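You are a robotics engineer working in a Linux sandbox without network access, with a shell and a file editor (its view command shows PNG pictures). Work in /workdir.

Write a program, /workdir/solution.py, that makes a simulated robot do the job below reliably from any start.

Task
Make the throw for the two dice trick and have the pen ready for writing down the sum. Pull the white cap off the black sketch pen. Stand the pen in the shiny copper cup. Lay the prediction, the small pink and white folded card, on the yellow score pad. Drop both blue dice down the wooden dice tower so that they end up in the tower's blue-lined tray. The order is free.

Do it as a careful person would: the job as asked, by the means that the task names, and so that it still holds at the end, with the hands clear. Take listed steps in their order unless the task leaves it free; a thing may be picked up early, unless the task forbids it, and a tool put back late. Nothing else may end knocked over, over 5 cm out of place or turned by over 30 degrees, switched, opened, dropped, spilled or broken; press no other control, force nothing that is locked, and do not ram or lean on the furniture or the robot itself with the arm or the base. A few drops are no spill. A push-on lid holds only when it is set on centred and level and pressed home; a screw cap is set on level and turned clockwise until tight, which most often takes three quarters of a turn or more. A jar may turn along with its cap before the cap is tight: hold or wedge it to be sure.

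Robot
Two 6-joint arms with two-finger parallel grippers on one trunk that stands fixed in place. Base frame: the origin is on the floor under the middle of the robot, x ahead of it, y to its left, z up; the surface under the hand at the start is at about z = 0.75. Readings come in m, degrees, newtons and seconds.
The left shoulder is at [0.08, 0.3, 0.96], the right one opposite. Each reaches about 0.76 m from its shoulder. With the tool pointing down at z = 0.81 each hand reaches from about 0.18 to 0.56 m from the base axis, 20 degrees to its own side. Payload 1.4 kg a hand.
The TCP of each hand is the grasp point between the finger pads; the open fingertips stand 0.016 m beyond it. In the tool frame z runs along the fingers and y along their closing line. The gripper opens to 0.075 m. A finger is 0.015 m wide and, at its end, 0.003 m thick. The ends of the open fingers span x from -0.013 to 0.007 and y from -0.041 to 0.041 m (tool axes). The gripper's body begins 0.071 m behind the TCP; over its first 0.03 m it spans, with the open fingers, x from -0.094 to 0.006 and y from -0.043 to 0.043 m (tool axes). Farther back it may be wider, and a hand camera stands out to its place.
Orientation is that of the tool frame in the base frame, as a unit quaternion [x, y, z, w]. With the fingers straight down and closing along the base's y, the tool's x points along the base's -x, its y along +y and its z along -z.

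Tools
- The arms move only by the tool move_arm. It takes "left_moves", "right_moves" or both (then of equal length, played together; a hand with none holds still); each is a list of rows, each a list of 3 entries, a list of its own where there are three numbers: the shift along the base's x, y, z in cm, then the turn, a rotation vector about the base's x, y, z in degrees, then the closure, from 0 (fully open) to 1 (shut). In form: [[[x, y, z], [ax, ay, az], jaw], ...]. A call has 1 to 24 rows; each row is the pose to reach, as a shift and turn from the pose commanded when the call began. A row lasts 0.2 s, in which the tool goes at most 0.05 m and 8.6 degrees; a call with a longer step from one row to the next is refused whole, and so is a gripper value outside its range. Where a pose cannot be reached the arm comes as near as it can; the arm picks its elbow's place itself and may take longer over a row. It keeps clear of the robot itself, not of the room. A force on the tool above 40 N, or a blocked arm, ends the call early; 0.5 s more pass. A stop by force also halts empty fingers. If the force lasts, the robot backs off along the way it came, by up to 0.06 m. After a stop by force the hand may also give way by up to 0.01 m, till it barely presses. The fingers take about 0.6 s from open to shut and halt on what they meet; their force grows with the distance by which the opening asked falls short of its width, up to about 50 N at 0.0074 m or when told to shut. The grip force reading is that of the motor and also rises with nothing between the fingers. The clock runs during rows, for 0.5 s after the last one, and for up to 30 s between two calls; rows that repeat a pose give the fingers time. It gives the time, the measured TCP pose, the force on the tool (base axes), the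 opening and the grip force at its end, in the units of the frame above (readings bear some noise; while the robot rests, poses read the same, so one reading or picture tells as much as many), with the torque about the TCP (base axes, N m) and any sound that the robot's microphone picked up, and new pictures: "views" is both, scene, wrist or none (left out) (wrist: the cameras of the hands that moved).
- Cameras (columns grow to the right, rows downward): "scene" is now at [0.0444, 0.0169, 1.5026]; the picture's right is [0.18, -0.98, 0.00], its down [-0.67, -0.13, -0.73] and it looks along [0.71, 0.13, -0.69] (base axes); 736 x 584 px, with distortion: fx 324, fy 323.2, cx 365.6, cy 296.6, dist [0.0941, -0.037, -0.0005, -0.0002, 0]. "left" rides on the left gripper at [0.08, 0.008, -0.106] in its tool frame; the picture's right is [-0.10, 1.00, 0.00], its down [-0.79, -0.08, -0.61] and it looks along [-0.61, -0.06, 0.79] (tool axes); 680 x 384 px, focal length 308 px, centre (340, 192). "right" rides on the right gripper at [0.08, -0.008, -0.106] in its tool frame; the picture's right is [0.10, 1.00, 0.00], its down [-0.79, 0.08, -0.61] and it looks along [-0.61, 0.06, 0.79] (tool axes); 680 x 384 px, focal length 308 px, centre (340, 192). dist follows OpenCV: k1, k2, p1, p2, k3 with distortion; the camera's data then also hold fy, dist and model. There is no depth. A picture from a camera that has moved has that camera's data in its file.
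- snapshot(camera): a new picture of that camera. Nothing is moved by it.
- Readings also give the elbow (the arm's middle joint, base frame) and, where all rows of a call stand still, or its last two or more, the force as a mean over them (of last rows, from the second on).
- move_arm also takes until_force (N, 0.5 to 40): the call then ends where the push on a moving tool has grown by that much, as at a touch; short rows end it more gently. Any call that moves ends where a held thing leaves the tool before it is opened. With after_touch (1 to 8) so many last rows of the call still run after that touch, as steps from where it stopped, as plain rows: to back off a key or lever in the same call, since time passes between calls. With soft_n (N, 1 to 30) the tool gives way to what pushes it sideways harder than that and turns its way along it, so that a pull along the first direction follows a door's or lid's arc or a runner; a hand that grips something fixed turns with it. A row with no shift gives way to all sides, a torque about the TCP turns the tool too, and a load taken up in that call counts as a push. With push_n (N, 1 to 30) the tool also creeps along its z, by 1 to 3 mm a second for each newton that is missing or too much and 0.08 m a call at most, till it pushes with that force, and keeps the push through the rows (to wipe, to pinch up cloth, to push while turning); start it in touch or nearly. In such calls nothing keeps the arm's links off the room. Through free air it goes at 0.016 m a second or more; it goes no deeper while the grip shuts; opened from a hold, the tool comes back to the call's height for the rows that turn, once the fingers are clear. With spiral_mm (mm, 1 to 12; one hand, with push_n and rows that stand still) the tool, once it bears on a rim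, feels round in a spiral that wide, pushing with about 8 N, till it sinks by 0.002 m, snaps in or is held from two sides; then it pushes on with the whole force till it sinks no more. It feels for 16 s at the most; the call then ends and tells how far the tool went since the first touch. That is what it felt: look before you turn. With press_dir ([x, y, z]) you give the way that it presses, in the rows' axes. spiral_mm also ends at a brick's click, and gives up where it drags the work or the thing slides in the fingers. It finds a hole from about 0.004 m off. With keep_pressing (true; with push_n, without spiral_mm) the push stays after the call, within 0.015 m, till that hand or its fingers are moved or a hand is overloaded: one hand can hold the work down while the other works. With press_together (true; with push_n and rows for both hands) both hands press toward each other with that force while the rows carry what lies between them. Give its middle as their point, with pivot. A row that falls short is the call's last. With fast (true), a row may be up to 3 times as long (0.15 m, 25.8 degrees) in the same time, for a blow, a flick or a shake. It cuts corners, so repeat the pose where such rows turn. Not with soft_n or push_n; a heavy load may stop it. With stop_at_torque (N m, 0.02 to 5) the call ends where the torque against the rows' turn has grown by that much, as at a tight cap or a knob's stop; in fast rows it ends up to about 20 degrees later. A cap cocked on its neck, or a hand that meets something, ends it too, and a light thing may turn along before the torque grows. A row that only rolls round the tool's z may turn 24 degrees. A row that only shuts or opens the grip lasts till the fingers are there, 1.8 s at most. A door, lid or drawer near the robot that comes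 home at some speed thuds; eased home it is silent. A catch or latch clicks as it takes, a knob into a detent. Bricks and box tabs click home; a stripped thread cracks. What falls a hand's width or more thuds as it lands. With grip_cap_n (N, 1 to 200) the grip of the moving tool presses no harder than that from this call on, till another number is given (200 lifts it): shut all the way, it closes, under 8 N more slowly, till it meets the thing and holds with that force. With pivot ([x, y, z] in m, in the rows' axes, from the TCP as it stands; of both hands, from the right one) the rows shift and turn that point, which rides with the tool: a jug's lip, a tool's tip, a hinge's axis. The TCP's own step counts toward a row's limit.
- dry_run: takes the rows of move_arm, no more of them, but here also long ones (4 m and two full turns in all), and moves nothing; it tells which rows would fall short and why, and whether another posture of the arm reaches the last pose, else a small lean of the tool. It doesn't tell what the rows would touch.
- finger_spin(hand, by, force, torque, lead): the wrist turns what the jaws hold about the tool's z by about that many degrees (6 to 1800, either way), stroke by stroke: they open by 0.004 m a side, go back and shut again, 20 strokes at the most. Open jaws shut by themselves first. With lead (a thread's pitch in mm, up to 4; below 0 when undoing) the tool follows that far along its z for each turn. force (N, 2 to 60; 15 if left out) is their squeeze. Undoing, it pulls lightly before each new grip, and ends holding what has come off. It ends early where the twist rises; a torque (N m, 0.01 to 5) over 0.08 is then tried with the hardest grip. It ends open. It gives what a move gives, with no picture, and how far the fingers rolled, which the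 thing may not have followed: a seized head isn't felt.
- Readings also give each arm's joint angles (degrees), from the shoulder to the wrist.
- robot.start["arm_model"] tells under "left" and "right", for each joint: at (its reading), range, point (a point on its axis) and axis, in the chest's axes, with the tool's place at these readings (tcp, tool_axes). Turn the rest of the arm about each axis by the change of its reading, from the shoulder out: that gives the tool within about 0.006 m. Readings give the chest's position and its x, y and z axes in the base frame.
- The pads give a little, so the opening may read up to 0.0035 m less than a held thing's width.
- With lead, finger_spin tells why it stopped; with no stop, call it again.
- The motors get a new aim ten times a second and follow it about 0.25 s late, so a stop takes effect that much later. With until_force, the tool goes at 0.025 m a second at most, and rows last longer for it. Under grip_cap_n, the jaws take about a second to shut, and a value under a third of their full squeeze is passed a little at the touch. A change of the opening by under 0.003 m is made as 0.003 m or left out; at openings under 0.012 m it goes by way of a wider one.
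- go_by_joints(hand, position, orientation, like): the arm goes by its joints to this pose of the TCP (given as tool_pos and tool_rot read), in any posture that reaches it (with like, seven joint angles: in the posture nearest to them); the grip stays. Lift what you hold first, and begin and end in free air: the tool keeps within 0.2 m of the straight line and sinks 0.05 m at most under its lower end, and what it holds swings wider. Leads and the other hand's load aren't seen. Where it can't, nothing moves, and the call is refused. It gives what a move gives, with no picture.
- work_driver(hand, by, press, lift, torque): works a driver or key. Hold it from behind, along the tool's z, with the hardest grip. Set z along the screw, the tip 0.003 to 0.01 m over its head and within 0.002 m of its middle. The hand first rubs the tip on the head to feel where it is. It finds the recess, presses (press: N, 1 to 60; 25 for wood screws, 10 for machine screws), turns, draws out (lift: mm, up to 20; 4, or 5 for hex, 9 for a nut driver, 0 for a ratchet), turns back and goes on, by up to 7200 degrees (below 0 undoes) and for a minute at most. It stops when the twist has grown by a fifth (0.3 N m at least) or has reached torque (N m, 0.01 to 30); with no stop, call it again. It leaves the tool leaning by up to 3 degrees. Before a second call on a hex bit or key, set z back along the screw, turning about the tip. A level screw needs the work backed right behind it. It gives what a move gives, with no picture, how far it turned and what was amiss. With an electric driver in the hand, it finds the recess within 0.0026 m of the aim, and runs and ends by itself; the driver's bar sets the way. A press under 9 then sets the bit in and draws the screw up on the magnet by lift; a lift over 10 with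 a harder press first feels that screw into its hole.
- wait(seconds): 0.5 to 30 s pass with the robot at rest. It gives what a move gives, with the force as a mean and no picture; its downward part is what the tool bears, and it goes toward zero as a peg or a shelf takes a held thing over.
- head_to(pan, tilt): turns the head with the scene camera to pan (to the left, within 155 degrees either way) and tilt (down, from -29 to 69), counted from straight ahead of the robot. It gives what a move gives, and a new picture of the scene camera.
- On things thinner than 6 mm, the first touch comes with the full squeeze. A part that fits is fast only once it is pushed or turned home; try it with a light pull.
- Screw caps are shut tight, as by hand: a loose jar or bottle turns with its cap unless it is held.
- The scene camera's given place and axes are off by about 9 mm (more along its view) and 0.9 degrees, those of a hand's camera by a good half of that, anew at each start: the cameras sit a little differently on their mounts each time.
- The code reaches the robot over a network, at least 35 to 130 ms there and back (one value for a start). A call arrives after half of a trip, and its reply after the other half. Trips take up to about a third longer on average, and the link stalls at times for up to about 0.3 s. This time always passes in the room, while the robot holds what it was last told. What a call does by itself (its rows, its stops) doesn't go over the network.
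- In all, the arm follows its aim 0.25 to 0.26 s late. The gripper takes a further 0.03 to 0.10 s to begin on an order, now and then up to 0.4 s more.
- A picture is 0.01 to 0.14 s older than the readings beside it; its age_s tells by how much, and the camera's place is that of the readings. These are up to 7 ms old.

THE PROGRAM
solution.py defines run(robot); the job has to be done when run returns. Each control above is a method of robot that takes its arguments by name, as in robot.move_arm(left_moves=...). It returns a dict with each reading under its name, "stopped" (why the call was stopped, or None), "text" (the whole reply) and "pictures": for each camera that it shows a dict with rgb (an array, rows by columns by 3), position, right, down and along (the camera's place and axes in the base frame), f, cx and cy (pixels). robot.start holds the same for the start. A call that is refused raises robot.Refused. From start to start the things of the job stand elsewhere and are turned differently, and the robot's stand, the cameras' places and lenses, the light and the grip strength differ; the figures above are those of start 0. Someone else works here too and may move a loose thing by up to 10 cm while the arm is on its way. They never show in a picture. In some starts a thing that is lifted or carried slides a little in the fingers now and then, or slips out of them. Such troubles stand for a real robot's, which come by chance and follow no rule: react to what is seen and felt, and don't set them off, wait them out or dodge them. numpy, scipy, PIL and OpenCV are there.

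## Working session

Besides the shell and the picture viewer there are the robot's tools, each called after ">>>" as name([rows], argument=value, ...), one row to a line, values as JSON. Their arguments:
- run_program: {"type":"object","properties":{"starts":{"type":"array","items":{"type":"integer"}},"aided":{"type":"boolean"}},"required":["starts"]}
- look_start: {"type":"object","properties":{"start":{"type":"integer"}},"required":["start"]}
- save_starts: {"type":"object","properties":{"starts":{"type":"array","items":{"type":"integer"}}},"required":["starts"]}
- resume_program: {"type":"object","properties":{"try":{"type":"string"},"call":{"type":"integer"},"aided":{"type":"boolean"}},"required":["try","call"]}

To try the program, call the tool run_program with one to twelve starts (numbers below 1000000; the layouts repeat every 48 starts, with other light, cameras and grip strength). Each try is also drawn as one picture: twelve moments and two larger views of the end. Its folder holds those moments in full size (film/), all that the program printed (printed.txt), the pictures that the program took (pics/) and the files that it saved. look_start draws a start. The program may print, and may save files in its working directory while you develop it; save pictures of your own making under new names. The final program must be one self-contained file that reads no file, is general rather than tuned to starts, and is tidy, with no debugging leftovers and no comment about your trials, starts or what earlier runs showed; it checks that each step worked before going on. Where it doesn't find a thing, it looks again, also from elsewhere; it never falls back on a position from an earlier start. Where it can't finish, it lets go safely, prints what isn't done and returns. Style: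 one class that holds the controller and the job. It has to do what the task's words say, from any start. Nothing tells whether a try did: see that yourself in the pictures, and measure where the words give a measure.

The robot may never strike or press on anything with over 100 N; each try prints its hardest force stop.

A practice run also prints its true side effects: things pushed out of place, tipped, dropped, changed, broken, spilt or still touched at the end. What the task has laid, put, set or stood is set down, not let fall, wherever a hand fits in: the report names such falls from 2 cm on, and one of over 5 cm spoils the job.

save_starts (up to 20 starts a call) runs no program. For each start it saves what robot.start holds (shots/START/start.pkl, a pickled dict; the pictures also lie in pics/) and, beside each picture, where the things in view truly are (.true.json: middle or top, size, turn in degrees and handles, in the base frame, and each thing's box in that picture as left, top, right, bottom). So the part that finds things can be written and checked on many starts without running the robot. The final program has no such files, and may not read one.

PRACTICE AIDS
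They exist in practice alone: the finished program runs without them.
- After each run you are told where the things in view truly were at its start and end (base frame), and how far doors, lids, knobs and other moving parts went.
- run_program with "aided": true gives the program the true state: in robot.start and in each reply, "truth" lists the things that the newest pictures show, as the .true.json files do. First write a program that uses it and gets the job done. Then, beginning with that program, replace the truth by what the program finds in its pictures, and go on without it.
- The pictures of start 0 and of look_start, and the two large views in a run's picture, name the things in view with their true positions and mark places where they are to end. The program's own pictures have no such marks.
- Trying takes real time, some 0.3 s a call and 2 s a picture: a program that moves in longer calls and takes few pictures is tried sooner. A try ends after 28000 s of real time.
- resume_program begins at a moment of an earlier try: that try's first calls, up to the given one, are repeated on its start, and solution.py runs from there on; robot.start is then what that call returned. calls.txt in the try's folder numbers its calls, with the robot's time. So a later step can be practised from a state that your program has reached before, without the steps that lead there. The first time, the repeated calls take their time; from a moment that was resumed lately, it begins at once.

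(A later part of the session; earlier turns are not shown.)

```bash
cd /workdir; cat src/c_vision.py src/d_things.py
```

```text
# ---------------------------------------------------------------------------- pictures

def ramp(values, low, high):
    return np.clip((values - low) / (high - low), 0, 1)


def disc(radius):
    return cv2.getStructuringElement(cv2.MORPH_ELLIPSE, (2 * radius + 1,) * 2)


def make_view(picture, zoom=1):
    """A picture without lens distortion, split into log colour ratios and brightness."""
    lens = np.array([[picture["f"], 0, picture["cx"]], [0, picture.get("fy", picture["f"]), picture["cy"]], [0, 0, 1]])
    rgb = np.asarray(picture["rgb"], np.float32)
    zoomed = np.diag([zoom, zoom, 1.0]) @ lens
    if zoom != 1 or "dist" in picture:
        size = (rgb.shape[1] * zoom, rgb.shape[0] * zoom)
        maps = cv2.initUndistortRectifyMap(lens, np.array(picture.get("dist", [0.0] * 5), float), None, zoomed,
                                           size, cv2.CV_32FC1)
        rgb = cv2.remap(rgb, *maps, cv2.INTER_LINEAR)
    smooth = cv2.GaussianBlur(rgb, (0, 0), 0.9) + 4
    return {"lens": zoomed, "red": np.log(smooth[..., 0] / smooth[..., 1]), "light": smooth[..., 1].copy(),
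            "warm": np.log(smooth[..., 1] / smooth[..., 2]), "colours": {}, "grounds": {}, "zoom": zoom,
            "valid": np.ones(rgb.shape[:2], np.float32), "at": np.array(picture["position"], float),
            "axes": np.array([picture["right"], picture["down"], picture["along"]], float)}


def project(view, points):
    seen = (points - view["at"]) @ view["axes"].T @ view["lens"].T
    return seen[..., :2] / np.maximum(seen[..., 2:], 0.005)


def sight_lines(view, pixels):
    """Directions, in the camera's own axes, through pixels."""
    return np.c_[pixels, np.ones(len(pixels))] @ np.linalg.inv(view["lens"]).T


def onto_level(at, directions, height):
    return at + directions * (height - at[2]) / np.minimum(directions[:, 2:], -1e-3)


def map_points(cells):
    return np.c_[MAP_CORNER + MAP_CELL * np.asarray(cells, float), np.full(len(cells), TABLE)]


def map_range(point):
    """The distance of each cell of the map from a point."""
    rows, columns = np.ogrid[:MAP_SHAPE[0], :MAP_SHAPE[1]]
    row, column = (point[:2] - MAP_CORNER) / MAP_CELL
    return np.hypot(rows - row, columns - column) * MAP_CELL


def map_distance(taken):
    """The distance of each cell of the map from the nearest one that is taken."""
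    return cv2.distanceTransform(np.uint8(~taken), cv2.DIST_L2, 5).clip(0, 500) * MAP_CELL


def map_cells(points):
    cells = np.rint((np.atleast_2d(points)[:, :2] - MAP_CORNER) / MAP_CELL).astype(int)
    return tuple(np.clip(cells, 0, np.array(MAP_SHAPE) - 1).T)


def to_map(view, image, height=TABLE):
    """An image laid flat on a level plane: rows run along x, columns along y."""
    plane = np.array([[0, MAP_CELL, MAP_CORNER[0]], [MAP_CELL, 0, MAP_CORNER[1]], [0, 0, height]])
    plane[:, 2] -= view["at"]
    warp = view["lens"] @ view["axes"] @ plane
    flat = cv2.warpPerspective(image, warp, MAP_SHAPE[::-1], flags=cv2.INTER_LINEAR | cv2.WARP_INVERSE_MAP)
    rows, columns = np.ogrid[:MAP_SHAPE[0], :MAP_SHAPE[1]]
    return flat * (warp[2, 0] * columns + warp[2, 1] * rows + warp[2, 2] > 0.02)


def paint(image, view, solids, value, margin=0):
    """Draws the outlines of convex solids, filled, into an image."""
    for solid in solids:
        ahead = solid[(solid - view["at"]) @ view["axes"][2] > 0.01]
        if len(ahead):
            hull = cv2.convexHull(np.clip(project(view, ahead), -4000, 4000).astype(np.int32))
            cv2.fillConvexPoly(image, hull, value)
            cv2.polylines(image, [hull], True, value, 2 * margin + 1)
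    return image


def bare_table(view):
    red, warm = view["red"], view["warm"]
    bare = (red > 0.24) & (red + warm < 1.3) & (warm > -0.3) & (warm < np.minimum(1.2 * red - 0.1, 0.45))
    return bare.astype(np.float32) * view["valid"]


def table_points(view):
    """Points all over the table top: the convex hull of the largest stretch of its colour."""
    bare = cv2.morphologyEx(bare_table(view).astype(np.uint8), cv2.MORPH_OPEN, np.ones((13, 13)))
    outline = max(cv2.findContours(bare, cv2.RETR_EXTERNAL, cv2.CHAIN_APPROX_SIMPLE)[0], key=cv2.contourArea)
    inside = cv2.fillConvexPoly(np.zeros_like(bare), cv2.convexHull(outline), 1)
    pixels = np.argwhere(inside[::6, ::6])[:, ::-1] * 6
    return onto_level(view["at"], sight_lines(view, pixels) @ view["axes"], TABLE)


def table_pattern(view, farthest=2.0):
    """The table top's mottling on the map, with even contrast, and where it is known."""
    known = to_map(view, cv2.erode(bare_table(view), np.ones((9, 9)))) > 0.99
    known = (known & (map_range(view["at"]) < farthest)).astype(np.float32)
    red = to_map(view, view["red"]).astype(np.float32)

    def local_mean(image, size):
        return cv2.GaussianBlur(image * known, (0, 0), size) / (cv2.GaussianBlur(known, (0, 0), size) + 1e-3)

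    detail = local_mean(red, 1.2) - local_mean(red, 4.5)
    return np.clip(detail / (local_mean(np.abs(detail), 8) + 0.003), -2.5, 2.5) * known, known


def match_patches(seen, reference, reach, most=70, half=14):
    """Map cells of patches of one table pattern, and where they lie in another."""
    (pattern, known), (target, target_known) = seen, reference
    size, border = 2 * half + 1, half + reach
    usable = (cv2.blur(known, (size, size)) > 0.7) & (cv2.blur(target_known, (size, size)) > 0.5)
    target = np.pad(target, border)
    cells = np.argwhere(usable[half:-half:6, half:-half:6]) * 6 + half
    sources, found = [], []
    for row, column in cells[np.random.default_rng(0).permutation(len(cells))[:most]]:
        fit = cv2.matchTemplate(target[row:row + 2 * border + 1, column:column + 2 * border + 1],
                                pattern[row - half:row + half + 1, column - half:column + half + 1],
                                cv2.TM_CCOEFF_NORMED)
        i, j = np.unravel_index(fit.argmax(), fit.shape)
        if fit[i, j] > 0.4 and 0 < min(i, j) and max(i, j) < 2 * reach:
            peak = [(a - c) / (2 * min(a - 2 * b + c, -1e-6)) for a, b, c in (fit[i - 1:i + 2, j], fit[i, j - 1:j + 2])]
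            sources.append((row, column))
            found.append((row + i - reach + peak[0], column + j - reach + peak[1]))
    return np.array(sources, float), np.array(found, float)


def agreeing_matches(sources, found, tolerance):
    """Only the matches that one view of a plane explains."""
    if len(sources) < 10:
        return [], []
    _, agree = cv2.findHomography(sources, found, cv2.RANSAC, tolerance)
    agree = np.zeros(len(sources), bool) if agree is None else agree.ravel() > 0
    if agree.sum() < max(10, 0.3 * len(sources)):
        return [], []
    return map_points(sources[agree]), map_points(found[agree])


def climb(score, start, steps, rounds=4):
    """Pattern search for a high score; returns the score and its place."""
    best, steps = np.array(start, float), np.array(steps, float)
    top, tried = score(best), set()
    moves = [move for move in product(*[(1, -1, 0) if step else (0,) for step in steps]) if 0 < np.abs(move).sum() < 3]
    for _ in range(rounds):
        for _ in range(12):
            before = top
            for move in moves:
                trial = best + move * steps
                if (key := tuple(trial.round(7))) not in tried and (value := score(trial)) > top:
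                    top, best = value, trial
                tried.add(key)
            if top == before:
                break
        steps = steps / 2
    return top, best


def sample(image, pixels):
    pixels = np.asarray(pixels, np.float32).reshape(-1, 1, 2)
    return cv2.remap(image, pixels, None, cv2.INTER_LINEAR, borderMode=cv2.BORDER_REPLICATE).ravel()


def camera_shift(red, lens, mount):
    """How far a hand's camera sits from its given place, from the outline of the open fingers."""
    corners = np.array([(6, 21.3, -45), (6, 7.3, -10), (6, 5.4, 0), (6, 3.4, 12), (6, 1.5, 15.5), (2, 0, 15.3),
                        (-4, 0, 14), (-15, 0, 4), (-29, 0, -9.5)]) / 1000 + [0, FULL_OPENING / 2, 0]
    stations = np.linspace(0, len(corners) - 1, 57)
    outline = np.stack([np.interp(stations, np.arange(len(corners)), corners[:, k]) for k in range(3)], axis=1)

    def contrast(shift, gap):
        total = 0.0
        for side in (1, -1):
            edge = project({"at": mount[0] + shift, "axes": mount[1], "lens": lens}, outline * [1, side, 1])
            along = np.gradient(edge, axis=0)
            outward = side * gap * along[:, ::-1] * [-1, 1] / np.linalg.norm(along, axis=1, keepdims=True)
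            total += np.clip(sample(red, edge + outward) - sample(red, edge - outward), -0.1, 0.35).mean()
        return total / 2

    grid = np.array(list(product(range(-4, 5), range(-4, 5), range(-3, 4)))) * [0.0025, 0.0025, 0.006] @ mount[1]
    shift = max(grid, key=lambda s: contrast(s, 5.0))
    axes = mount[1] * [[1], [1], [3]]
    for gap, step in ((4.0, 0.001), (1.8, 0.0005)):
        quality, more = climb(lambda s: contrast(shift + s @ axes, gap), np.zeros(3), [step] * 3)
        shift = shift + more @ axes
    return shift, quality


# ---------------------------------------------------------------------------- things

def block(half, low, high, middle=(0.0, 0.0)):
    return box((-half[0], -half[1], low), (half[0], half[1], high)) + [*middle, 0.0]


def rod(start, end, radius):
    """A round rod that lies along x."""
    return np.vstack([ring(radius, x, 8)[:, ::-1] for x in (start, end)]) + CAP_RADIUS * UP


HINGE = np.array([(-CARD_HALF[0], -CARD_HALF[1], 0.001), (CARD_HALF[0], -CARD_HALF[1], 0.001)])
CARD = [block(CARD_HALF, 0, 0.001),
        np.vstack([HINGE, HINGE + LEAF_LENGTH * rot_x(LEAF_SLOPE)[:, 1], HINGE + 0.026 * rot_x(45)[:, 1]])]
CUBE = block((DIE / 2, DIE / 2), 0, DIE)
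THROW = CUBE + TRAY_FLOOR * UP
TOWER = [block((SHAFT_HALF, SHAFT_HALF), 0, SHAFT_HEIGHT, (0, SHAFT_MIDDLE)), block(TRAY_HALF, 0, TRAY_HEIGHT)]
LINING = block((TRAY_HALF[0] - TRAY_WALL, 0.07), 0.018, 0.018, (0, -0.055))
CUP = np.vstack([ring(CUP_FOOT, 0), ring(CUP_RIM, CUP_HEIGHT)])
PAD = block((PAD_HALF[0], PAD_HALF[1] + PAD_BINDING), 0, PAD_HEIGHT)
BARREL, PLUG = rod(0, PEN_LENGTH, PEN_RADIUS), rod(0, 0.005, PEN_RADIUS)
CAP = rod(-CAP_LENGTH / 2, CAP_LENGTH / 2, CAP_RADIUS)
CAP_ON = rod(BARREL_END, BARREL_END + CAP_LENGTH, CAP_RADIUS)
PEN = np.vstack([BARREL[:8], CAP_ON[8:]])

# body: its convex solids. parts: solids, colour and weight of what is matched in pictures. period: the turn
# after which it looks the same. mark: what stands out best. least: the likeness from which it counts as found.
Kind = namedtuple("Kind", "body parts period mark shade least")
KINDS = {
    "tower": Kind(TOWER, [(TOWER, "tower", 0.8), ([LINING], "lining", 0.2)], 360, TOWER[0], "wood", 0.45),
    "cup": Kind([CUP], [([ring(CUP_RIM, CUP_HEIGHT)], "copper", 1)], 0, block((0.03, 0.03), CUP_HEIGHT, CUP_HEIGHT),
                "copper", 0.5),
    "pad": Kind([PAD], [([block(PAD_HALF, 0, PAD_HEIGHT)], "white", 1)], 180, block((0.06, 0.06), 0, 0), "white", 0.65),
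    "die": Kind([CUBE], [([CUBE], "blue", 1)], 90, block((DIE / 2, DIE / 2), DIE / 2, DIE / 2), "blue", 0.45),
    "pen": Kind([PEN], [([PEN], "thin", 0.6), ([CAP_ON], "ivory", 0.4)], 360, PEN, "thin", 0.45),
    "barrel": Kind([BARREL], [([BARREL], "thin", 0.8), ([PLUG], "ivory", 0.2)], 360, BARREL, "thin", 0.45),
    "card": Kind(CARD, [(CARD, "pale", 1)], 360, block((0.017, 0.017), 0.01, 0.01), "pale", 0.58),
    "cap": Kind([CAP], [([CAP], "ivory", 1)], 180, CAP, "ivory", 0.55),
    "throw": Kind([THROW], [([THROW], "spotted", 1)], 90, block((DIE / 2, DIE / 2), DIE, DIE), "spotted", 0.2),
}
DICE = ("first die", "second die")


def kind_of(name):
    return KINDS[name.split()[-1]]


def body_of(name, place):
    return [placed(place, solid) for solid in kind_of(name).body]


def middle_of(name, place):
    return placed(place, kind_of(name).mark.mean(axis=0))


def bounds(name, place):
    """Blocks that cover a thing."""
    if name == "cup":
        return [(placed(place, (share - 1 / 6) * CUP_HEIGHT * UP), place[1], CUP_HEIGHT / 6 * UP,
                 CUP_FOOT + share * (CUP_RIM - CUP_FOOT)) for share in (1 / 3, 2 / 3, 1)]
    return [(placed(place, (solid.min(axis=0) + solid.max(axis=0)) / 2), place[1], np.ptp(solid, axis=0) / 2, 0.0)
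            for solid in kind_of(name).body]


def ground(view, name):
    """A channel of a view as it would be with nothing on the table."""
    if name not in view["grounds"]:
        bare = bare_table(view)
        small = [cv2.resize(image, None, fx=0.125, fy=0.125, interpolation=cv2.INTER_AREA)
                 for image in (view[name] * bare, bare)]
        total, weight = (cv2.GaussianBlur(image, (0, 0), 3) + 0.02 * cv2.GaussianBlur(image, (0, 0), 12) +
                         1e-4 * (image.mean() + 1e-3) for image in small)
        view["grounds"][name] = cv2.resize(total / weight, bare.shape[::-1])
    return view["grounds"][name]


def off_median(image):
    """How far each pixel, of values from -1 to 7, lies above the median of its neighbourhood."""
    small = cv2.resize(image, None, fx=0.5, fy=0.5, interpolation=cv2.INTER_AREA)
    median = cv2.medianBlur(np.uint8(np.clip(32 * small + 32.5, 0, 255)), 27)
    return image - cv2.resize(median.astype(np.float32) / 32 - 1, image.shape[::-1])


def colour(view, name):
    """How well each pixel has a named colour, from 0 to 1."""
    red, warm, light = view["red"], view["warm"], view["light"]
    halo = disc(view["zoom"])
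    recipes = {
        "grey": lambda: ramp(red / ground(view, "red"), 0.85, 0.5) * ramp(red + warm, -0.6, -0.3),
        "gain": lambda: light / ground(view, "light"),
        "pale": lambda: cv2.erode(colour(view, "grey") * ramp(colour(view, "gain"), 0.9, 1.3), halo),
        "white": lambda: cv2.erode(colour(view, "grey") * ramp(colour(view, "gain"), 1.3, 1.9), halo),
        "dull": lambda: ramp(off_median(red), -0.08, -0.22),
        "thin": lambda: np.maximum(colour(view, "dull"), ramp(np.abs(off_median(np.log(light))), 0.25, 0.5)),
        "ivory": lambda: cv2.erode(ramp(off_median(np.log(light)), 0.25, 0.6) * ramp(red, 0.4, 0.25), halo),
        "lining": lambda: ramp(red + warm, 0.1, -0.3),
        "blue": lambda: cv2.morphologyEx(colour(view, "lining"), cv2.MORPH_CLOSE, np.ones((5, 5))),
        "pips": lambda: ramp(cv2.morphologyEx(np.log(light), cv2.MORPH_TOPHAT, disc(4)), 0.12, 0.3) * colour(view, "blue"),
        "spotted": lambda: cv2.erode(cv2.dilate(colour(view, "pips"), disc(6)), disc(3)),
        "copper": lambda: ramp(red + warm - ground(view, "red") - ground(view, "warm"), 0.2, 0.55) * ramp(red, 0.4, 0.6),
        "wood": lambda: ramp(warm - red - ground(view, "warm") + ground(view, "red"), 0.1, 0.25) * ramp(red, 0.06, 0.14),
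        "tower": lambda: np.maximum(colour(view, "wood"), ramp(red + warm, 0.3, 0.0) * ramp(colour(view, "gain"), 2, 1.5)),
    }
    if name not in view["colours"]:
        view["colours"][name] = recipes[name]().astype(np.float32)
    return view["colours"][name]


def evidence(view, solids, name, unsure=()):
    """A colour's vote and the share that can be seen, within the outlines of convex solids and round them."""
    outlines = [project(view, solid) for solid in solids]
    corners = np.vstack(outlines)
    band = int(np.clip(0.25 * np.sqrt(cv2.contourArea(cv2.convexHull(corners.astype(np.float32)))), 4, 18))
    low, high = corners.min(axis=0).astype(int) - band - 1, corners.max(axis=0).astype(int) + band + 2
    start, end = np.maximum(low, 0), np.minimum(high, view["valid"].shape[::-1])
    if (end <= start).any() or (high - low).max() > 1200:
        return np.zeros((2, 2))
    inside, around = np.zeros((2, *(high - low)[::-1]), np.uint8)
    for outline in outlines:
        hull = cv2.convexHull(np.rint((outline - low) * 16).astype(np.int32))
        cv2.fillConvexPoly(inside, hull, 255, cv2.LINE_AA, 4)
        cv2.polylines(around, [hull], True, 255, 2 * band, cv2.LINE_AA, 4)
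    around = cv2.subtract(around, inside)
    for solid in unsure:
        cv2.fillConvexPoly(around, cv2.convexHull(np.rint(project(view, solid) - low).astype(np.int32)), 0)
    window = np.s_[start[1]:end[1], start[0]:end[0]]
    crop = np.s_[start[1] - low[1]:end[1] - low[1], start[0] - low[0]:end[0] - low[0]]
    valid = view["valid"][window]
    vote = (colour(view, name)[window] - 0.5) * valid
    return np.array([[np.vdot(image, mask[crop].astype(np.float32)) / (cv2.sumElems(mask)[0] + 1) for image in (vote, valid)]
                     for mask in (inside, around)])


def match(votes):
    """From 0 to 1: how well the evidence says that a colour fills an outline and ends at it."""
    fill, spill = votes[:, 0] / np.maximum(votes[:, 1], 0.5)
    return (0.5 + fill) * (0.5 - spill) ** 2


def likeness(name, place, views):
    unsure = body_of(name, place) if name == "cup" else []
    return sum(weight * match(sum(evidence(view, [placed(place, solid) for solid in solids], shade, unsure) for view in views))
               for solids, shade, weight in kind_of(name).parts)


def share_seen(name, place, views):
    return max(evidence(view, body_of(name, place), "gain")[0, 1] for view in views)


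def fit_place(name, views, middle, headings=None, level=TABLE):
    """The best likeness and place of a thing whose mark lies near a point."""
    kind = kind_of(name)
    size, centre = np.ptp(kind.mark, axis=0)[:2], kind.mark.mean(axis=0)
    steps = np.r_[size / 4, np.clip(12 * size.min() / size.max(), 3, 12) * (kind.period > 0)]

    def improve(place, steps, rounds):
        def varied(values):
            return chain(place, lying(centre + [*values[:2], 0] - rot_z(values[2]) @ centre, values[2], 0.0))

        quality, values = climb(lambda values: likeness(name, varied(values), views), np.zeros(3), steps, rounds)
        return quality, varied(values)

    headings = np.arange(0, max(kind.period, 1), 30) if headings is None else headings
    rough = [improve(lying(middle - rot_z(heading) @ centre, heading, level), steps * [1, 1, 0], 2) for heading in headings]
    return max((improve(place, steps, 5) for _, place in sorted(rough, key=first)[-3:]), key=first)


def find(name, views, region, count=3):
    """Likenesses and places of what looks like a thing in a region of the map."""
    kind = kind_of(name)
    half = np.ptp(kind.mark, axis=0)[:2] / 2 / MAP_CELL
    reach = int(1.8 * half.max()) + 4
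    grid = np.stack(np.mgrid[-reach:reach + 1, -reach:reach + 1], axis=-1)
    turns = [0] if half[0] == half[1] else np.arange(0, 180, 25 * half[1] / half[0] + 4)
    low, high = TABLE + kind.mark[:, 2].min(), TABLE + kind.mark[:, 2].max()
    flat = np.mean([np.minimum(to_map(view, shade * view["valid"], low), 1 - to_map(view, (1 - shade) * view["valid"], high))
                    for view in views for shade in [colour(view, kind.shade)]], axis=0)
    answers = []
    for turn in turns:
        beyond = (np.abs(grid @ rot_z(turn)[:2, :2]) - half).max(axis=-1)
        inside, around = beyond < 0, (beyond > 1) & (beyond < 3 + 0.6 * half.min())
        answers.append(cv2.filter2D(flat, -1, (inside / inside.sum() - around / around.sum()).astype(np.float32)))
    best, found = np.max(answers, axis=0) * region, []
    while len(found) < count and best.max() > 0.12:
        cell = np.unravel_index(best.argmax(), best.shape)
        turn, middle = turns[np.argmax([answer[cell] for answer in answers])], map_points([cell])[0]
        found.append(fit_place(name, views, middle, np.arange(turn, turn + kind.period, 180) if len(turns) > 1 else None))
        best[map_range(middle) < 0.008 + 1.4 * half.max() * MAP_CELL] = 0
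    return found


# ---------------------------------------------------------------------------- grasps

def pinch(point, heading, tilt, floor=None):
    """The pose of the TCP, in a thing's frame, with the fingertips round a point and `floor` above its underside."""
    axes = tool_axes(heading, tilt)
    position = np.array(point, float) - axes @ (PINCH_IN_AIR if floor is None else PINCH)
    if floor is not None:
        position[2] = floor - (FINGERTIP @ axes.T)[:, 2].min()
    return position, axes


# Costs and grasps. The card is taken by the faces of its raised leaf, the pen with the fingertips on the table.
TILTS = (0, 15, 30, 42, 52)
DIE_GRASPS = [((wrap(heading, 90) / 20) ** 2 + tilt / 60, pinch((0, 0, DIE / 2), heading, tilt, 0.002))
              for heading in range(0, 360, 15) for tilt in TILTS if heading % 90 != 45]
CARD_GRASPS = [(abs(tilt) / 60, pinch((0, 0, 0.018), heading, tilt, 0.007))
               for heading in (0, 180) for tilt in (-30, -15) + TILTS]
PEN_GRASPS = [(tilt / 60, pinch((0.06, 0, PEN_RADIUS), heading, tilt, -0.002)) for heading in (0, 180) for tilt in TILTS]
BUTT_GRASPS = [(abs(tilt - 40) / 20, pinch((0.024, 0, PEN_RADIUS), 0, tilt, -0.002)) for tilt in (35, 40, 48)]
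CAP_GRASP = pinch((BARREL_END + 0.021, 0, CAP_RADIUS), 180, 52)
CAP_SEAT = np.array([BARREL_END + CAP_LENGTH / 2, 0.0, 0.0]), np.eye(3)
TIP_GRASP = pinch((BARREL_END - 0.012, 0, CAP_RADIUS), 180, 55)
NO_LOAD = np.zeros((0, 4))
OPENINGS = {"die": 0.05, "card": 0.048, "pen": 0.036, "barrel": 0.036, "cap": 0.03}
HELD_WIDTHS = {"die": (0.012, 0.027), "card": (0.004, 0.014), "pen": (0.003, 0.011), "barrel": (0.003, 0.011),
               "cap": (0.004, 0.013)}
RAKE_TIP = np.array([0.012, 0.0, -0.005])
PULLS = (0.07, 0.1)


def opening_for(name):
    return OPENINGS[name.split()[-1]]


def load_spheres(name, grasp):
    """Spheres that mark out a held thing, in the tool frame."""
    points = np.vstack(kind_of(name).body)
    corners = box(points.min(axis=0), points.max(axis=0))
    centres = placed(undo(grasp), np.vstack([corners, (corners + corners.mean(axis=0)) / 2]))
    return np.c_[centres, np.full(len(centres), 0.001)]


def hardship(hand, pose, clearance, rise):
    """How awkward it is to come down onto a pose; infinite where it can't be done."""
    postures = []
    for step in {0.0, rise}:
        postures.append(solve(hand, *raised(pose, step)))
        if postures[-1] is None:
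            return np.inf
    gap, slack = min(map(clearance, postures)), np.minimum(postures - JOINT_LOW, JOINT_HIGH - postures).min()
    return np.inf if gap < 0.002 else 3 * ramp(gap, 0.025, 0.0) ** 2 + ramp(slack, 15, 0)
```

```bash
cd /workdir; cat src/e_core.py
```

```text
class DiceTrick:
    """Controls the robot and does the job."""

    def __init__(self, robot):
        self.robot = robot
        self.reading = robot.start
        self.random = np.random.default_rng(0)
        self.errors = np.zeros(len(ERROR_SIZE))
        self.certainty = np.diag(1 / ERROR_SIZE)
        self.play = {hand: np.zeros(6) for hand in HANDS}
        self.aim = {hand: self.read_joints(hand) for hand in HANDS}
        self.closure = {hand: 0.0 for hand in HANDS}
        self.given_mount = {hand: self.read_mount(hand) for hand in HANDS}
        self.given_head = self.backdrop = self.table = None
        self.work_area = self.room = self.clutter = None
        self.places, self.held = {}, {}
        self.doubts = []
        self.capped = True
        self.delivered = Counter()
        self.parts = {"both dice down the tower, into its tray": (self.dice_are_thrown, self.throw_die),
                      "the card on the pad": (self.card_is_laid, self.lay_card),
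                      "the cap off the pen and the pen in the cup": (self.pen_is_stood, self.stand_pen)}
        self.part, self.done = None, {}
        self.setbacks, self.past_setbacks = 0, Counter()

    # ------------------------------------------------------------------------ calibration

    def read_joints(self, hand):
        return np.delete(np.array(self.reading[hand + "_joint angles"], float), 2)

    def read_mount(self, hand):
        picture = self.reading["pictures"][hand]
        axes = Rotation.from_quat(self.reading[hand + "_tool_rot"]).as_matrix()
        return ((np.array(picture["position"]) - self.reading[hand + "_tool_pos"]) @ axes,
                np.array([picture["right"], picture["down"], picture["along"]]) @ axes)

    def opening(self, hand):
        return self.reading[hand + "_width"]

    def holds(self, hand):
        return self.opening(hand) > 0.002

    def offsets(self, hand, joints):
        return joint_errors(self.errors[ERROR_PART[hand]], gravity_torques(hand, joints)) + self.play[hand]

    def joints(self, hand):
        read = self.read_joints(hand)
        return read + self.offsets(hand, read)

    def pose(self, hand):
        return forward(hand, self.joints(hand))

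    def mount(self, hand):
        """Place and axes of a hand's camera in the tool frame."""
        errors, (at, axes) = self.errors[ERROR_PART[hand]], self.given_mount[hand]
        return at + errors[15:] @ axes, axes @ rot_vector(errors[12:15]).T

    def camera(self, name):
        """Place and axes of a camera in the base frame."""
        if name == "scene":
            errors, (at, axes) = self.errors[ERROR_PART[name]], self.given_head
            return {"at": at + errors[3:] @ axes, "axes": axes @ rot_vector(errors[:3]).T}
        (position, tool), (at, axes) = self.pose(name), self.mount(name)
        return {"at": position + tool @ at, "axes": axes @ tool.T}

    def refine(self, hand, misfit):
        """Fits the errors, and the present play of one arm, to a measurement and to all earlier ones.

        Returns the square root of the errors' information matrix with the measurement in it.
        """
        before, sizes = self.errors.copy(), np.r_[JOINT_PLAY, ERROR_SIZE]

        def residuals(values):
            self.play[hand], self.errors = np.split(values * sizes, [6])
            play = np.sign(values[:6]) * np.sqrt(4 * np.log1p(values[:6] ** 2 / 4))
            return np.r_[play, self.certainty @ (self.errors - before), misfit()]

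        fit = least_squares(residuals, np.r_[np.zeros(6), before] / sizes, method="lm", xtol=1e-4, ftol=1e-4)
        residuals(fit.x)
        return np.linalg.qr(fit.jac / sizes, mode="r")[6:, 6:]

    def calibrate_mount(self, hand, views):
        """Measures the camera's place on the hand from the clearest picture of the open fingers."""
        given, axes = self.given_mount[hand][0], self.mount(hand)[1]
        shift, quality = max((camera_shift(view["red"], view["lens"], (given, axes)) for view in views), key=lambda fit: fit[1])
        if quality > 0.1:
            seen, noise = axes @ (given + shift), [0.0004, 0.0004, 0.0015]
            self.certainty = self.refine(hand, lambda: (self.mount(hand)[1] @ self.mount(hand)[0] - seen) / noise)

    def register(self, hand, view):
        """Refines the calibration by laying a hand's picture of the table over the head's."""
        before = self.errors.copy()
        for reach, tolerance in ((32, 4.0), (6, 1.2)):
            view.update(self.camera(hand))
            self.backdrop.update(self.camera("scene"))
            seen, known = agreeing_matches(*match_patches(table_pattern(view, 0.42), table_pattern(self.backdrop), reach),
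                                           tolerance)
            self.errors = before
            if not len(seen):
                continue
            lines = {hand: (seen - view["at"]) @ view["axes"].T,
                     "scene": (known - self.backdrop["at"]) @ self.backdrop["axes"].T}
            noise = np.sqrt(len(seen) / 10) * (0.0007 + 0.004 * np.linalg.norm(seen - view["at"], axis=1))[:, None]

            def misfit():
                ends = [onto_level(camera["at"], lines[name] @ camera["axes"], TABLE)
                        for name in lines for camera in [self.camera(name)]]
                return ((ends[0] - ends[1])[:, :2] / noise).ravel()

            certainty = self.refine(hand, misfit)
        if len(seen) and length(np.r_[self.certainty @ (self.errors - before), self.play[hand] / JOINT_PLAY]) < 7:
            self.certainty = certainty
        else:
            self.errors, self.play[hand] = before, np.zeros(6)
        view.update(self.camera(hand))

    def prepare(self):
        """Clears the head's sight of the table and calibrates the cameras and arms against one another."""
        for hand in HANDS:
            self.drive(hand, [solve(hand, np.array([0.27, 0.3 * SIDE[hand], 0.93]), tool_axes(0)), PARKED])
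        self.reading = self.robot.head_to(pan=0, tilt=55)
        self.backdrop = make_view(self.reading["pictures"]["scene"], 2)
        self.given_head = self.backdrop["at"], self.backdrop["axes"]
        self.table = table_points(self.backdrop)
        parked, self.reading = self.reading, self.robot.start
        views = {hand: [self.hand_view(hand)] for hand in HANDS}
        self.reading = parked
        self.survey()
        for hand in HANDS:
            for point in ((0.45, 0.0), (0.65, 0.12 * SIDE[hand])):
                if self.go_to_see(hand, lying(point, 0)[0]):
                    views[hand].append(self.look(hand))
            self.calibrate_mount(hand, views[hand])
        self.backdrop.update(self.camera("scene"))
        self.table = table_points(self.backdrop)

    # ------------------------------------------------------------------------ seeing

    def mask_robot(self, view, own=None):
        """Leaves only that part of a view valid which shows the table, or things in front of it."""
        view["valid"] = paint(np.zeros_like(view["valid"]), view, [self.table], 1)
        for hand in HANDS:
            fingers = [placed(self.pose(hand), solid) for solid in finger_solids(self.opening(hand))]
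            paint(view["valid"], view, fingers + ([] if hand == own else arm_solids(hand, self.joints(hand))), 0, 5)
        return view

    def hand_view(self, hand, calibrate=True):
        """The latest picture of a hand's camera, with its true pose."""
        view = self.mask_robot({**make_view(self.reading["pictures"][hand]), **self.camera(hand)}, hand)
        if calibrate:
            self.register(hand, view)
        return self.mask_robot(view, hand)

    def look(self, hand, calibrate=True):
        self.send(hand, [self.aim[hand]] * 2, views="wrist")
        return self.hand_view(hand, calibrate)

    def look_ahead(self):
        picture = self.robot.snapshot(camera="scene")["pictures"]["scene"]
        return self.mask_robot({**make_view(picture, 2), **self.camera("scene")})

    def in_hand(self, hand):
        return chain(self.pose(hand), undo(self.held[hand][1]))

    def without_others(self, name, views):
        """The views with every other known thing, but for the flat pad, blanked out."""
        things = {**self.places, **{held[0]: self.in_hand(hand) for hand, held in self.held.items()}}
        solids = [solid for other, place in things.items() if other not in (name, "pad") for solid in body_of(other, place)]
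        return [{**view, "valid": paint(view["valid"].copy(), view, solids, 0, 5)} for view in views]

    def note(self, name, place):
        """Keeps a thing's place; what the head saw there is no unknown clutter."""
        self.places[name] = place
        self.backdrop.update(self.camera("scene"))
        shadow = paint(np.zeros_like(self.backdrop["valid"]), self.backdrop, body_of(name, place), 1, 16)
        self.clutter &= to_map(self.backdrop, shadow) == 0

    def locate(self, name, views, turns=(0,)):
        """Finds a thing in views, near its last place and `turns` from it if it has one; tells whether it did."""
        views, last = self.without_others(name, views), self.places.get(name)
        if last is None:
            fits = find(name, views, self.work_area, 4)
        else:
            middle = middle_of(name, last)
            fits = [(quality - 0.1, place) for quality, place in find(name, views, self.work_area & (map_range(middle) < 0.15), 2)]
            fits.append(fit_place(name, views, middle, heading_of(last[1][:, 0]) + np.array(turns)))
        fits = [(quality - 0.08 * sum(kind is kind_of(name) and length(point - middle_of(name, place)) < 0.03
                                      for kind, point in self.doubts), place) for quality, place in fits]
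        quality, place = max(fits, key=first, default=(0, None))
        if quality > kind_of(name).least:
            self.note(name, place)
        return quality > kind_of(name).least

    def survey(self):
        """Finds all things afresh with the arms out of the way; what the head can't see keeps its place."""
        for hand in HANDS:
            self.park(hand)
        view, known, self.places = self.look_ahead(), self.places, {}
        bare, seen = to_map(view, bare_table(view)) > 0.5, to_map(view, view["valid"]) > 0.5
        taken = cv2.morphologyEx(np.uint8(seen & ~bare), cv2.MORPH_OPEN, np.ones((3, 3))) > 0
        self.room = map_distance(taken | ~seen)
        self.work_area = (map_distance(~seen) > 0.02) & (map_range(np.array([0.35, 0.0])) < 0.57)
        self.clutter = cv2.morphologyEx(cv2.morphologyEx(np.uint8(taken), cv2.MORPH_CLOSE, np.ones((9, 9))),
                                        cv2.MORPH_OPEN, np.ones((7, 7))) > 0
        for name in ("tower", "cup", "pad", *DICE, *(["pen"] if self.capped else ["barrel", "cap"]), "card"):
            if not self.locate(name, [view]) and name in known:
                is_double = name in DICE and any(length(known[name][0] - place[0]) < 0.03 for place in self.places.values())
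                if not is_double and share_seen(name, known[name], self.without_others(name, [view])) < 0.6:
                    self.note(name, known[name])
        return view

    def go_to_see(self, hand, point):
        """Brings a hand's camera to where it has a clear sight of a point, if there is such a place."""
        solids = [solid for solid in self.obstacles() if solid_distance(solid, point[None])[0] > 0]
        options = []
        for swing, tilt, distance in product(range(-75, 76, 25), (-15, 0, 15, 30), (0.26, 0.32, 0.4)):
            heading = bearing_from(hand, point) + swing
            axes = tool_axes(heading, tilt)
            camera = point - distance * axes @ SIGHT
            position = camera - axes @ self.mount(hand)[0]
            hidden = any(solid_distance(solid, np.linspace(point, camera, 12)[1:]).min() < 0.012 for solid in solids)
            if position[2] > TABLE + CUP_HEIGHT + 0.03:
                glare = max(np.sin(np.radians(heading)), 0) * (tilt + 25) / 30
                options.append((8 * distance + abs(tilt) / 30 + abs(swing) / 90 + glare + 3 * hidden, (position, axes)))
        pose = self.easiest(hand, options, self.clearance_test(hand, spare=0.02), 0.0)[1]
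        if pose is not None:
            self.travel(hand, pose)
        return pose is not None

    def watch(self, hand, name, calibrate=True, turns=(0,)):
        """Looks with a hand and the head; renews the place of a thing and of any other that has been moved.

        Returns the views if the thing was made out; raises where it is plainly gone.
        """
        views = [self.look(hand, calibrate), self.look_ahead()]

        def is_fainter(other, limit):
            place, clear = self.places[other], self.without_others(other, views)
            return share_seen(other, place, clear) > 0.5 and likeness(other, place, clear) < limit

        for other in list(self.places):
            if other != name and is_fainter(other, 0.3):
                self.locate(other, views)
        if self.locate(name, views, turns):
            return views
        if is_fainter(name, 0.2):
            self.doubt(name)
        return []

    def doubt(self, name):
        self.doubts.append((kind_of(name), middle_of(name, self.places.pop(name))))
        raise RuntimeError(f"the {name} is not where it was seen")

    def has_stayed(self, hand, name):
        """A last look from close by: tells whether a thing is still where the hand is going for it."""
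        before = self.places[name]
        self.watch(hand, name, calibrate=False)
        after = self.places[name]
        turn = wrap(heading_of(after[1][:, 0]) - heading_of(before[1][:, 0]), 180) if name in ("card", "pen", "barrel") else 0
        stayed = length(middle_of(name, after) - middle_of(name, before)) < (0.015 if name != "tower" else 0.02) and abs(turn) < 25
        if stayed:
            self.places[name] = before
        return stayed

    def need(self, *names):
        """Searches with the hands' cameras for things that the head doesn't find."""
        spots = [np.array([x, y, TABLE]) for y in (0.36, 0.1, -0.16, -0.42) for x in ((0.42, 0.66) if y in (0.36, -0.16) else (0.68, 0.42))]
        spots = [point for kind, point in self.doubts[-1:]] + spots
        for spot in spots:
            missing, hand = [name for name in names if name not in self.places], nearer_hand(spot)
            if not missing:
                return
            if self.go_to_see(hand, spot):
                view = self.look(hand)
                for name in missing:
                    self.locate(name, [view])
        for name in names:
            if name not in self.places:
                self.setbacks += MOST_SETBACKS // 2
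                raise RuntimeError(f"the {name} is nowhere to be seen")
```

```bash
cd /workdir; cat src/f_motion.py
```

```text
    # ------------------------------------------------------------------------ motion

    def obstacles(self, without=()):
        solids = [solid for name, place in self.places.items() if name not in without for solid in bounds(name, place)]
        if "cup" in self.places and self.delivered["cup"] and "left" not in self.held:
            solids.append((placed(self.places["cup"], 0.1 * UP), np.eye(3), 0.02 * UP, 0.055))
        return solids

    def clearance_test(self, hand, opening=None, load=None, without=(), low=False, partner=False, spare=0.0):
        """A function of the joint angles that tells how far the arm and its load are from everything else.

        With `low` the fingertips and the load may touch the table; `spare` is taken off the distance.
        """
        if load is None:
            load = load_spheres(*self.held[hand]) if hand in self.held else NO_LOAD
        on_hand = np.vstack([hand_spheres(self.opening(hand) if opening is None else opening, self.mount(hand)), load])
        allowed = 0.03 * low * ((np.hypot(on_hand[:, 0], on_hand[:, 2]) < 0.016) | (on_hand[:, 3] < 0.0015))
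        solids, clutter = self.obstacles(without) + TRUNK, map_distance(self.clutter)
        other = HANDS[hand == "left"]
        beside = arm_spheres(other, self.joints(other), hand_spheres(self.opening(other), self.mount(other)))

        def clearance(joints):
            spheres = arm_spheres(hand, joints, on_hand)
            centres, heights = spheres[:, :3], spheres[:, 2] - TABLE
            gaps = [solid_distance(solid, centres) - MARGIN for solid in solids]
            gaps.append(np.hypot(clutter[map_cells(centres)], np.maximum(heights - CLUTTER_HEIGHT, 0)))
            gaps.append(heights + np.pad(allowed, (0, len(spheres) - len(allowed))))
            if partner:
                gaps.append((cdist(centres, beside[:, :3]) - beside[:, 3]).min(axis=1))
            return float((np.min(gaps, axis=0) - spheres[:, 3]).min()) - spare

        return clearance

    def easiest(self, hand, options, clearance, rise=HOVER):
        """Of (cost, pose) options, the one that the hand takes most easily from above, with its cost."""
        best = np.inf, None
        varied = [(cost + self.random.uniform(0, 0.4 * self.setbacks), pose) for cost, pose in options]
        for cost, pose in sorted(varied, key=first):
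            if cost < best[0]:
                best = min(best, (cost + hardship(hand, pose, clearance, rise), pose), key=first)
        return best

    def route(self, hand, goal, growth):
        """Joint waypoints from here to a goal that keep clear of everything, or None.

        Near its ends the route may be as tight as they are; from there the gap has to widen at a rate of `growth`.
        """
        start, clearance = self.joints(hand), self.clearance_test(hand, partner=True)
        ends = [(forward(hand, joints), clearance(joints)) for joints in (start, goal)]

        def is_free(joints):
            position = forward(hand, joints)[0]
            need = min(gap - 0.003 + growth * length(position - pose[0]) for pose, gap in ends)
            return clearance(joints) > min(need, 0.03)

        nodes = [start, goal]
        for ((position, axes), _), rise, back in product(ends, (0.04, 0.1), (0.0, 0.05, 0.12)):
            nodes.append(solve(hand, position + rise * UP - back * axes[:, 2], axes))
        for extra in (0, 40, 150):
            for _ in range(extra):
                bearing, out, height, tilt, roll = self.random.uniform([-80, 0.2, 0.9, 0, -90], [50, 0.55, 1.15, 80, 90])
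                bearing *= -SIDE[hand]
                position = np.r_[(arm_base(hand) + out * rot_z(bearing)[:, 0])[:2], height]
                nodes.append(solve(hand, position, tool_axes(bearing, tilt, roll * (1 - tilt / 90))))
            nodes = nodes[:2] + [joints for joints in nodes[2:] if joints is not None and is_free(joints)]
            costs, checked = cdist(nodes * JOINT_SWEEP, nodes * JOINT_SWEEP) + 0.02, set()
            while np.isfinite((search := dijkstra(costs, indices=1, return_predecessors=True))[0][0]):
                order = [0]
                while order[-1] != 1:
                    order.append(search[1][order[-1]])
                for i, j in zip(order, order[1:]):
                    if (i, j) not in checked:
                        steps = np.linspace(nodes[i], nodes[j], int(costs[i, j] / 0.012) + 2)[1:-1]
                        if not all(map(is_free, self.random.permutation(steps))):
                            costs[i, j] = costs[j, i] = 0
                            break
                        checked.add((i, j))
                else:
                    return [nodes[i] for i in order[1:]]
        return None

    def send(self, hand, aims, **options):
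        """One call of the robot, with a row for each set of joint aims."""
        position, axes = forward(hand, self.aim[hand])
        rows = [[(100 * (to - position)).tolist(), turn_between(axes, turned).tolist(), self.closure[hand]]
                for to, turned in (forward(hand, aim) for aim in aims)]
        self.reading = self.robot.move_arm(**{hand + "_moves": rows}, **options)
        self.aim[hand] = self.read_joints(hand) if self.reading["stopped"] else aims[-1]
        return self.reading["stopped"]

    def drive(self, hand, waypoints, pace=1.0, **options):
        """Follows true joint waypoints, with a lead against friction; returns why it was stopped, if it was."""
        path, aims, way = [self.read_joints(hand)], [self.aim[hand]], np.zeros(6)
        for joints in waypoints:
            joints = joints - self.offsets(hand, joints)
            count = int(np.abs(joints - path[-1]).max() / 1.5) + 1
            moving = np.abs(joints - path[-1]) > 0.04
            way = np.where(moving, np.sign(joints - path[-1]), way)
            lead = np.where(moving, way * JOINT_FRICTION, aims[-1] - path[-1])
            path += list(np.linspace(path[-1], joints, count + 1)[1:])
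            aims += [joints + lead for joints in path[-count:]]
        poses = [forward(hand, aim) for aim in aims]
        efforts = np.cumsum([0] + [max(length(b[0] - a[0]) / 0.04, length(turn_between(a[1], b[1])) / 7.5,
                                       np.abs(step).max() / 7.0, 1e-6) / pace
                                   for a, b, step in zip(poses, poses[1:], np.diff(aims, axis=0))])
        left = np.r_[0, 0.02, 0.1, 0.35, np.arange(0.9, efforts[-1])]
        stations = efforts[-1] - left[left < efforts[-1]][::-1]
        rows = np.stack([np.interp(stations, efforts, column) for column in np.transpose(aims)], axis=1)
        for part in np.array_split(rows, (len(rows) + 23) // 24):
            if stopped := self.send(hand, part, **options):
                return stopped
        return None

    def follow(self, hand, waypoints, pace=1.0):
        if stopped := self.drive(hand, waypoints, pace):
            raise RuntimeError(f"the {hand} arm was stopped: {stopped}")

    def glide(self, hand, pose, pace=0.5, settle=False):
        """Moves the TCP straight to a pose; with `settle`, corrects what friction leaves of the way."""
        position, axes = self.pose(hand)
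        turn = turn_between(axes, pose[1])
        shares = np.linspace(0, 1, int(length(pose[0] - position) / 0.015) + 2)[1:]
        waypoints = [inverse(hand, position + share * (pose[0] - position), rot_vector(share * turn) @ axes) for share in shares]
        if any(joints is None for joints in waypoints):
            raise RuntimeError(f"the {hand} arm can't reach")
        self.follow(hand, waypoints, pace)
        for _ in range(2 * settle):
            if length(self.pose(hand)[0] - pose[0]) > 0.0018:
                self.follow(hand, waypoints[-1:], pace)

    def cross(self, hand, goal):
        """Goes to joint angles by a free route."""
        waypoints = self.route(hand, goal, 0.25) or self.route(hand, goal, 0.05)
        if waypoints is None:
            raise RuntimeError(f"the {hand} arm finds no free way")
        self.play[hand] = np.zeros(6)
        self.follow(hand, waypoints)

    def park(self, hand):
        if np.abs(self.joints(hand) - PARKED).max() > 8:
            self.cross(hand, PARKED)

    def travel(self, hand, pose):
        """Goes to a pose of the TCP; the other arm makes room unless it holds something."""
        other = HANDS[hand == "left"]
        if other not in self.held:
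            self.park(other)
        goal = solve(hand, *pose)
        if goal is None:
            raise RuntimeError(f"the {hand} arm can't reach")
        self.cross(hand, goal)

    def grip(self, hand, opening):
        """Opens or shuts the fingers and returns the opening that they reach."""
        self.closure[hand] = float(np.clip(1 - opening / FULL_OPENING, 0, 1))
        self.send(hand, [self.aim[hand]] * 2)
        return self.opening(hand)
```

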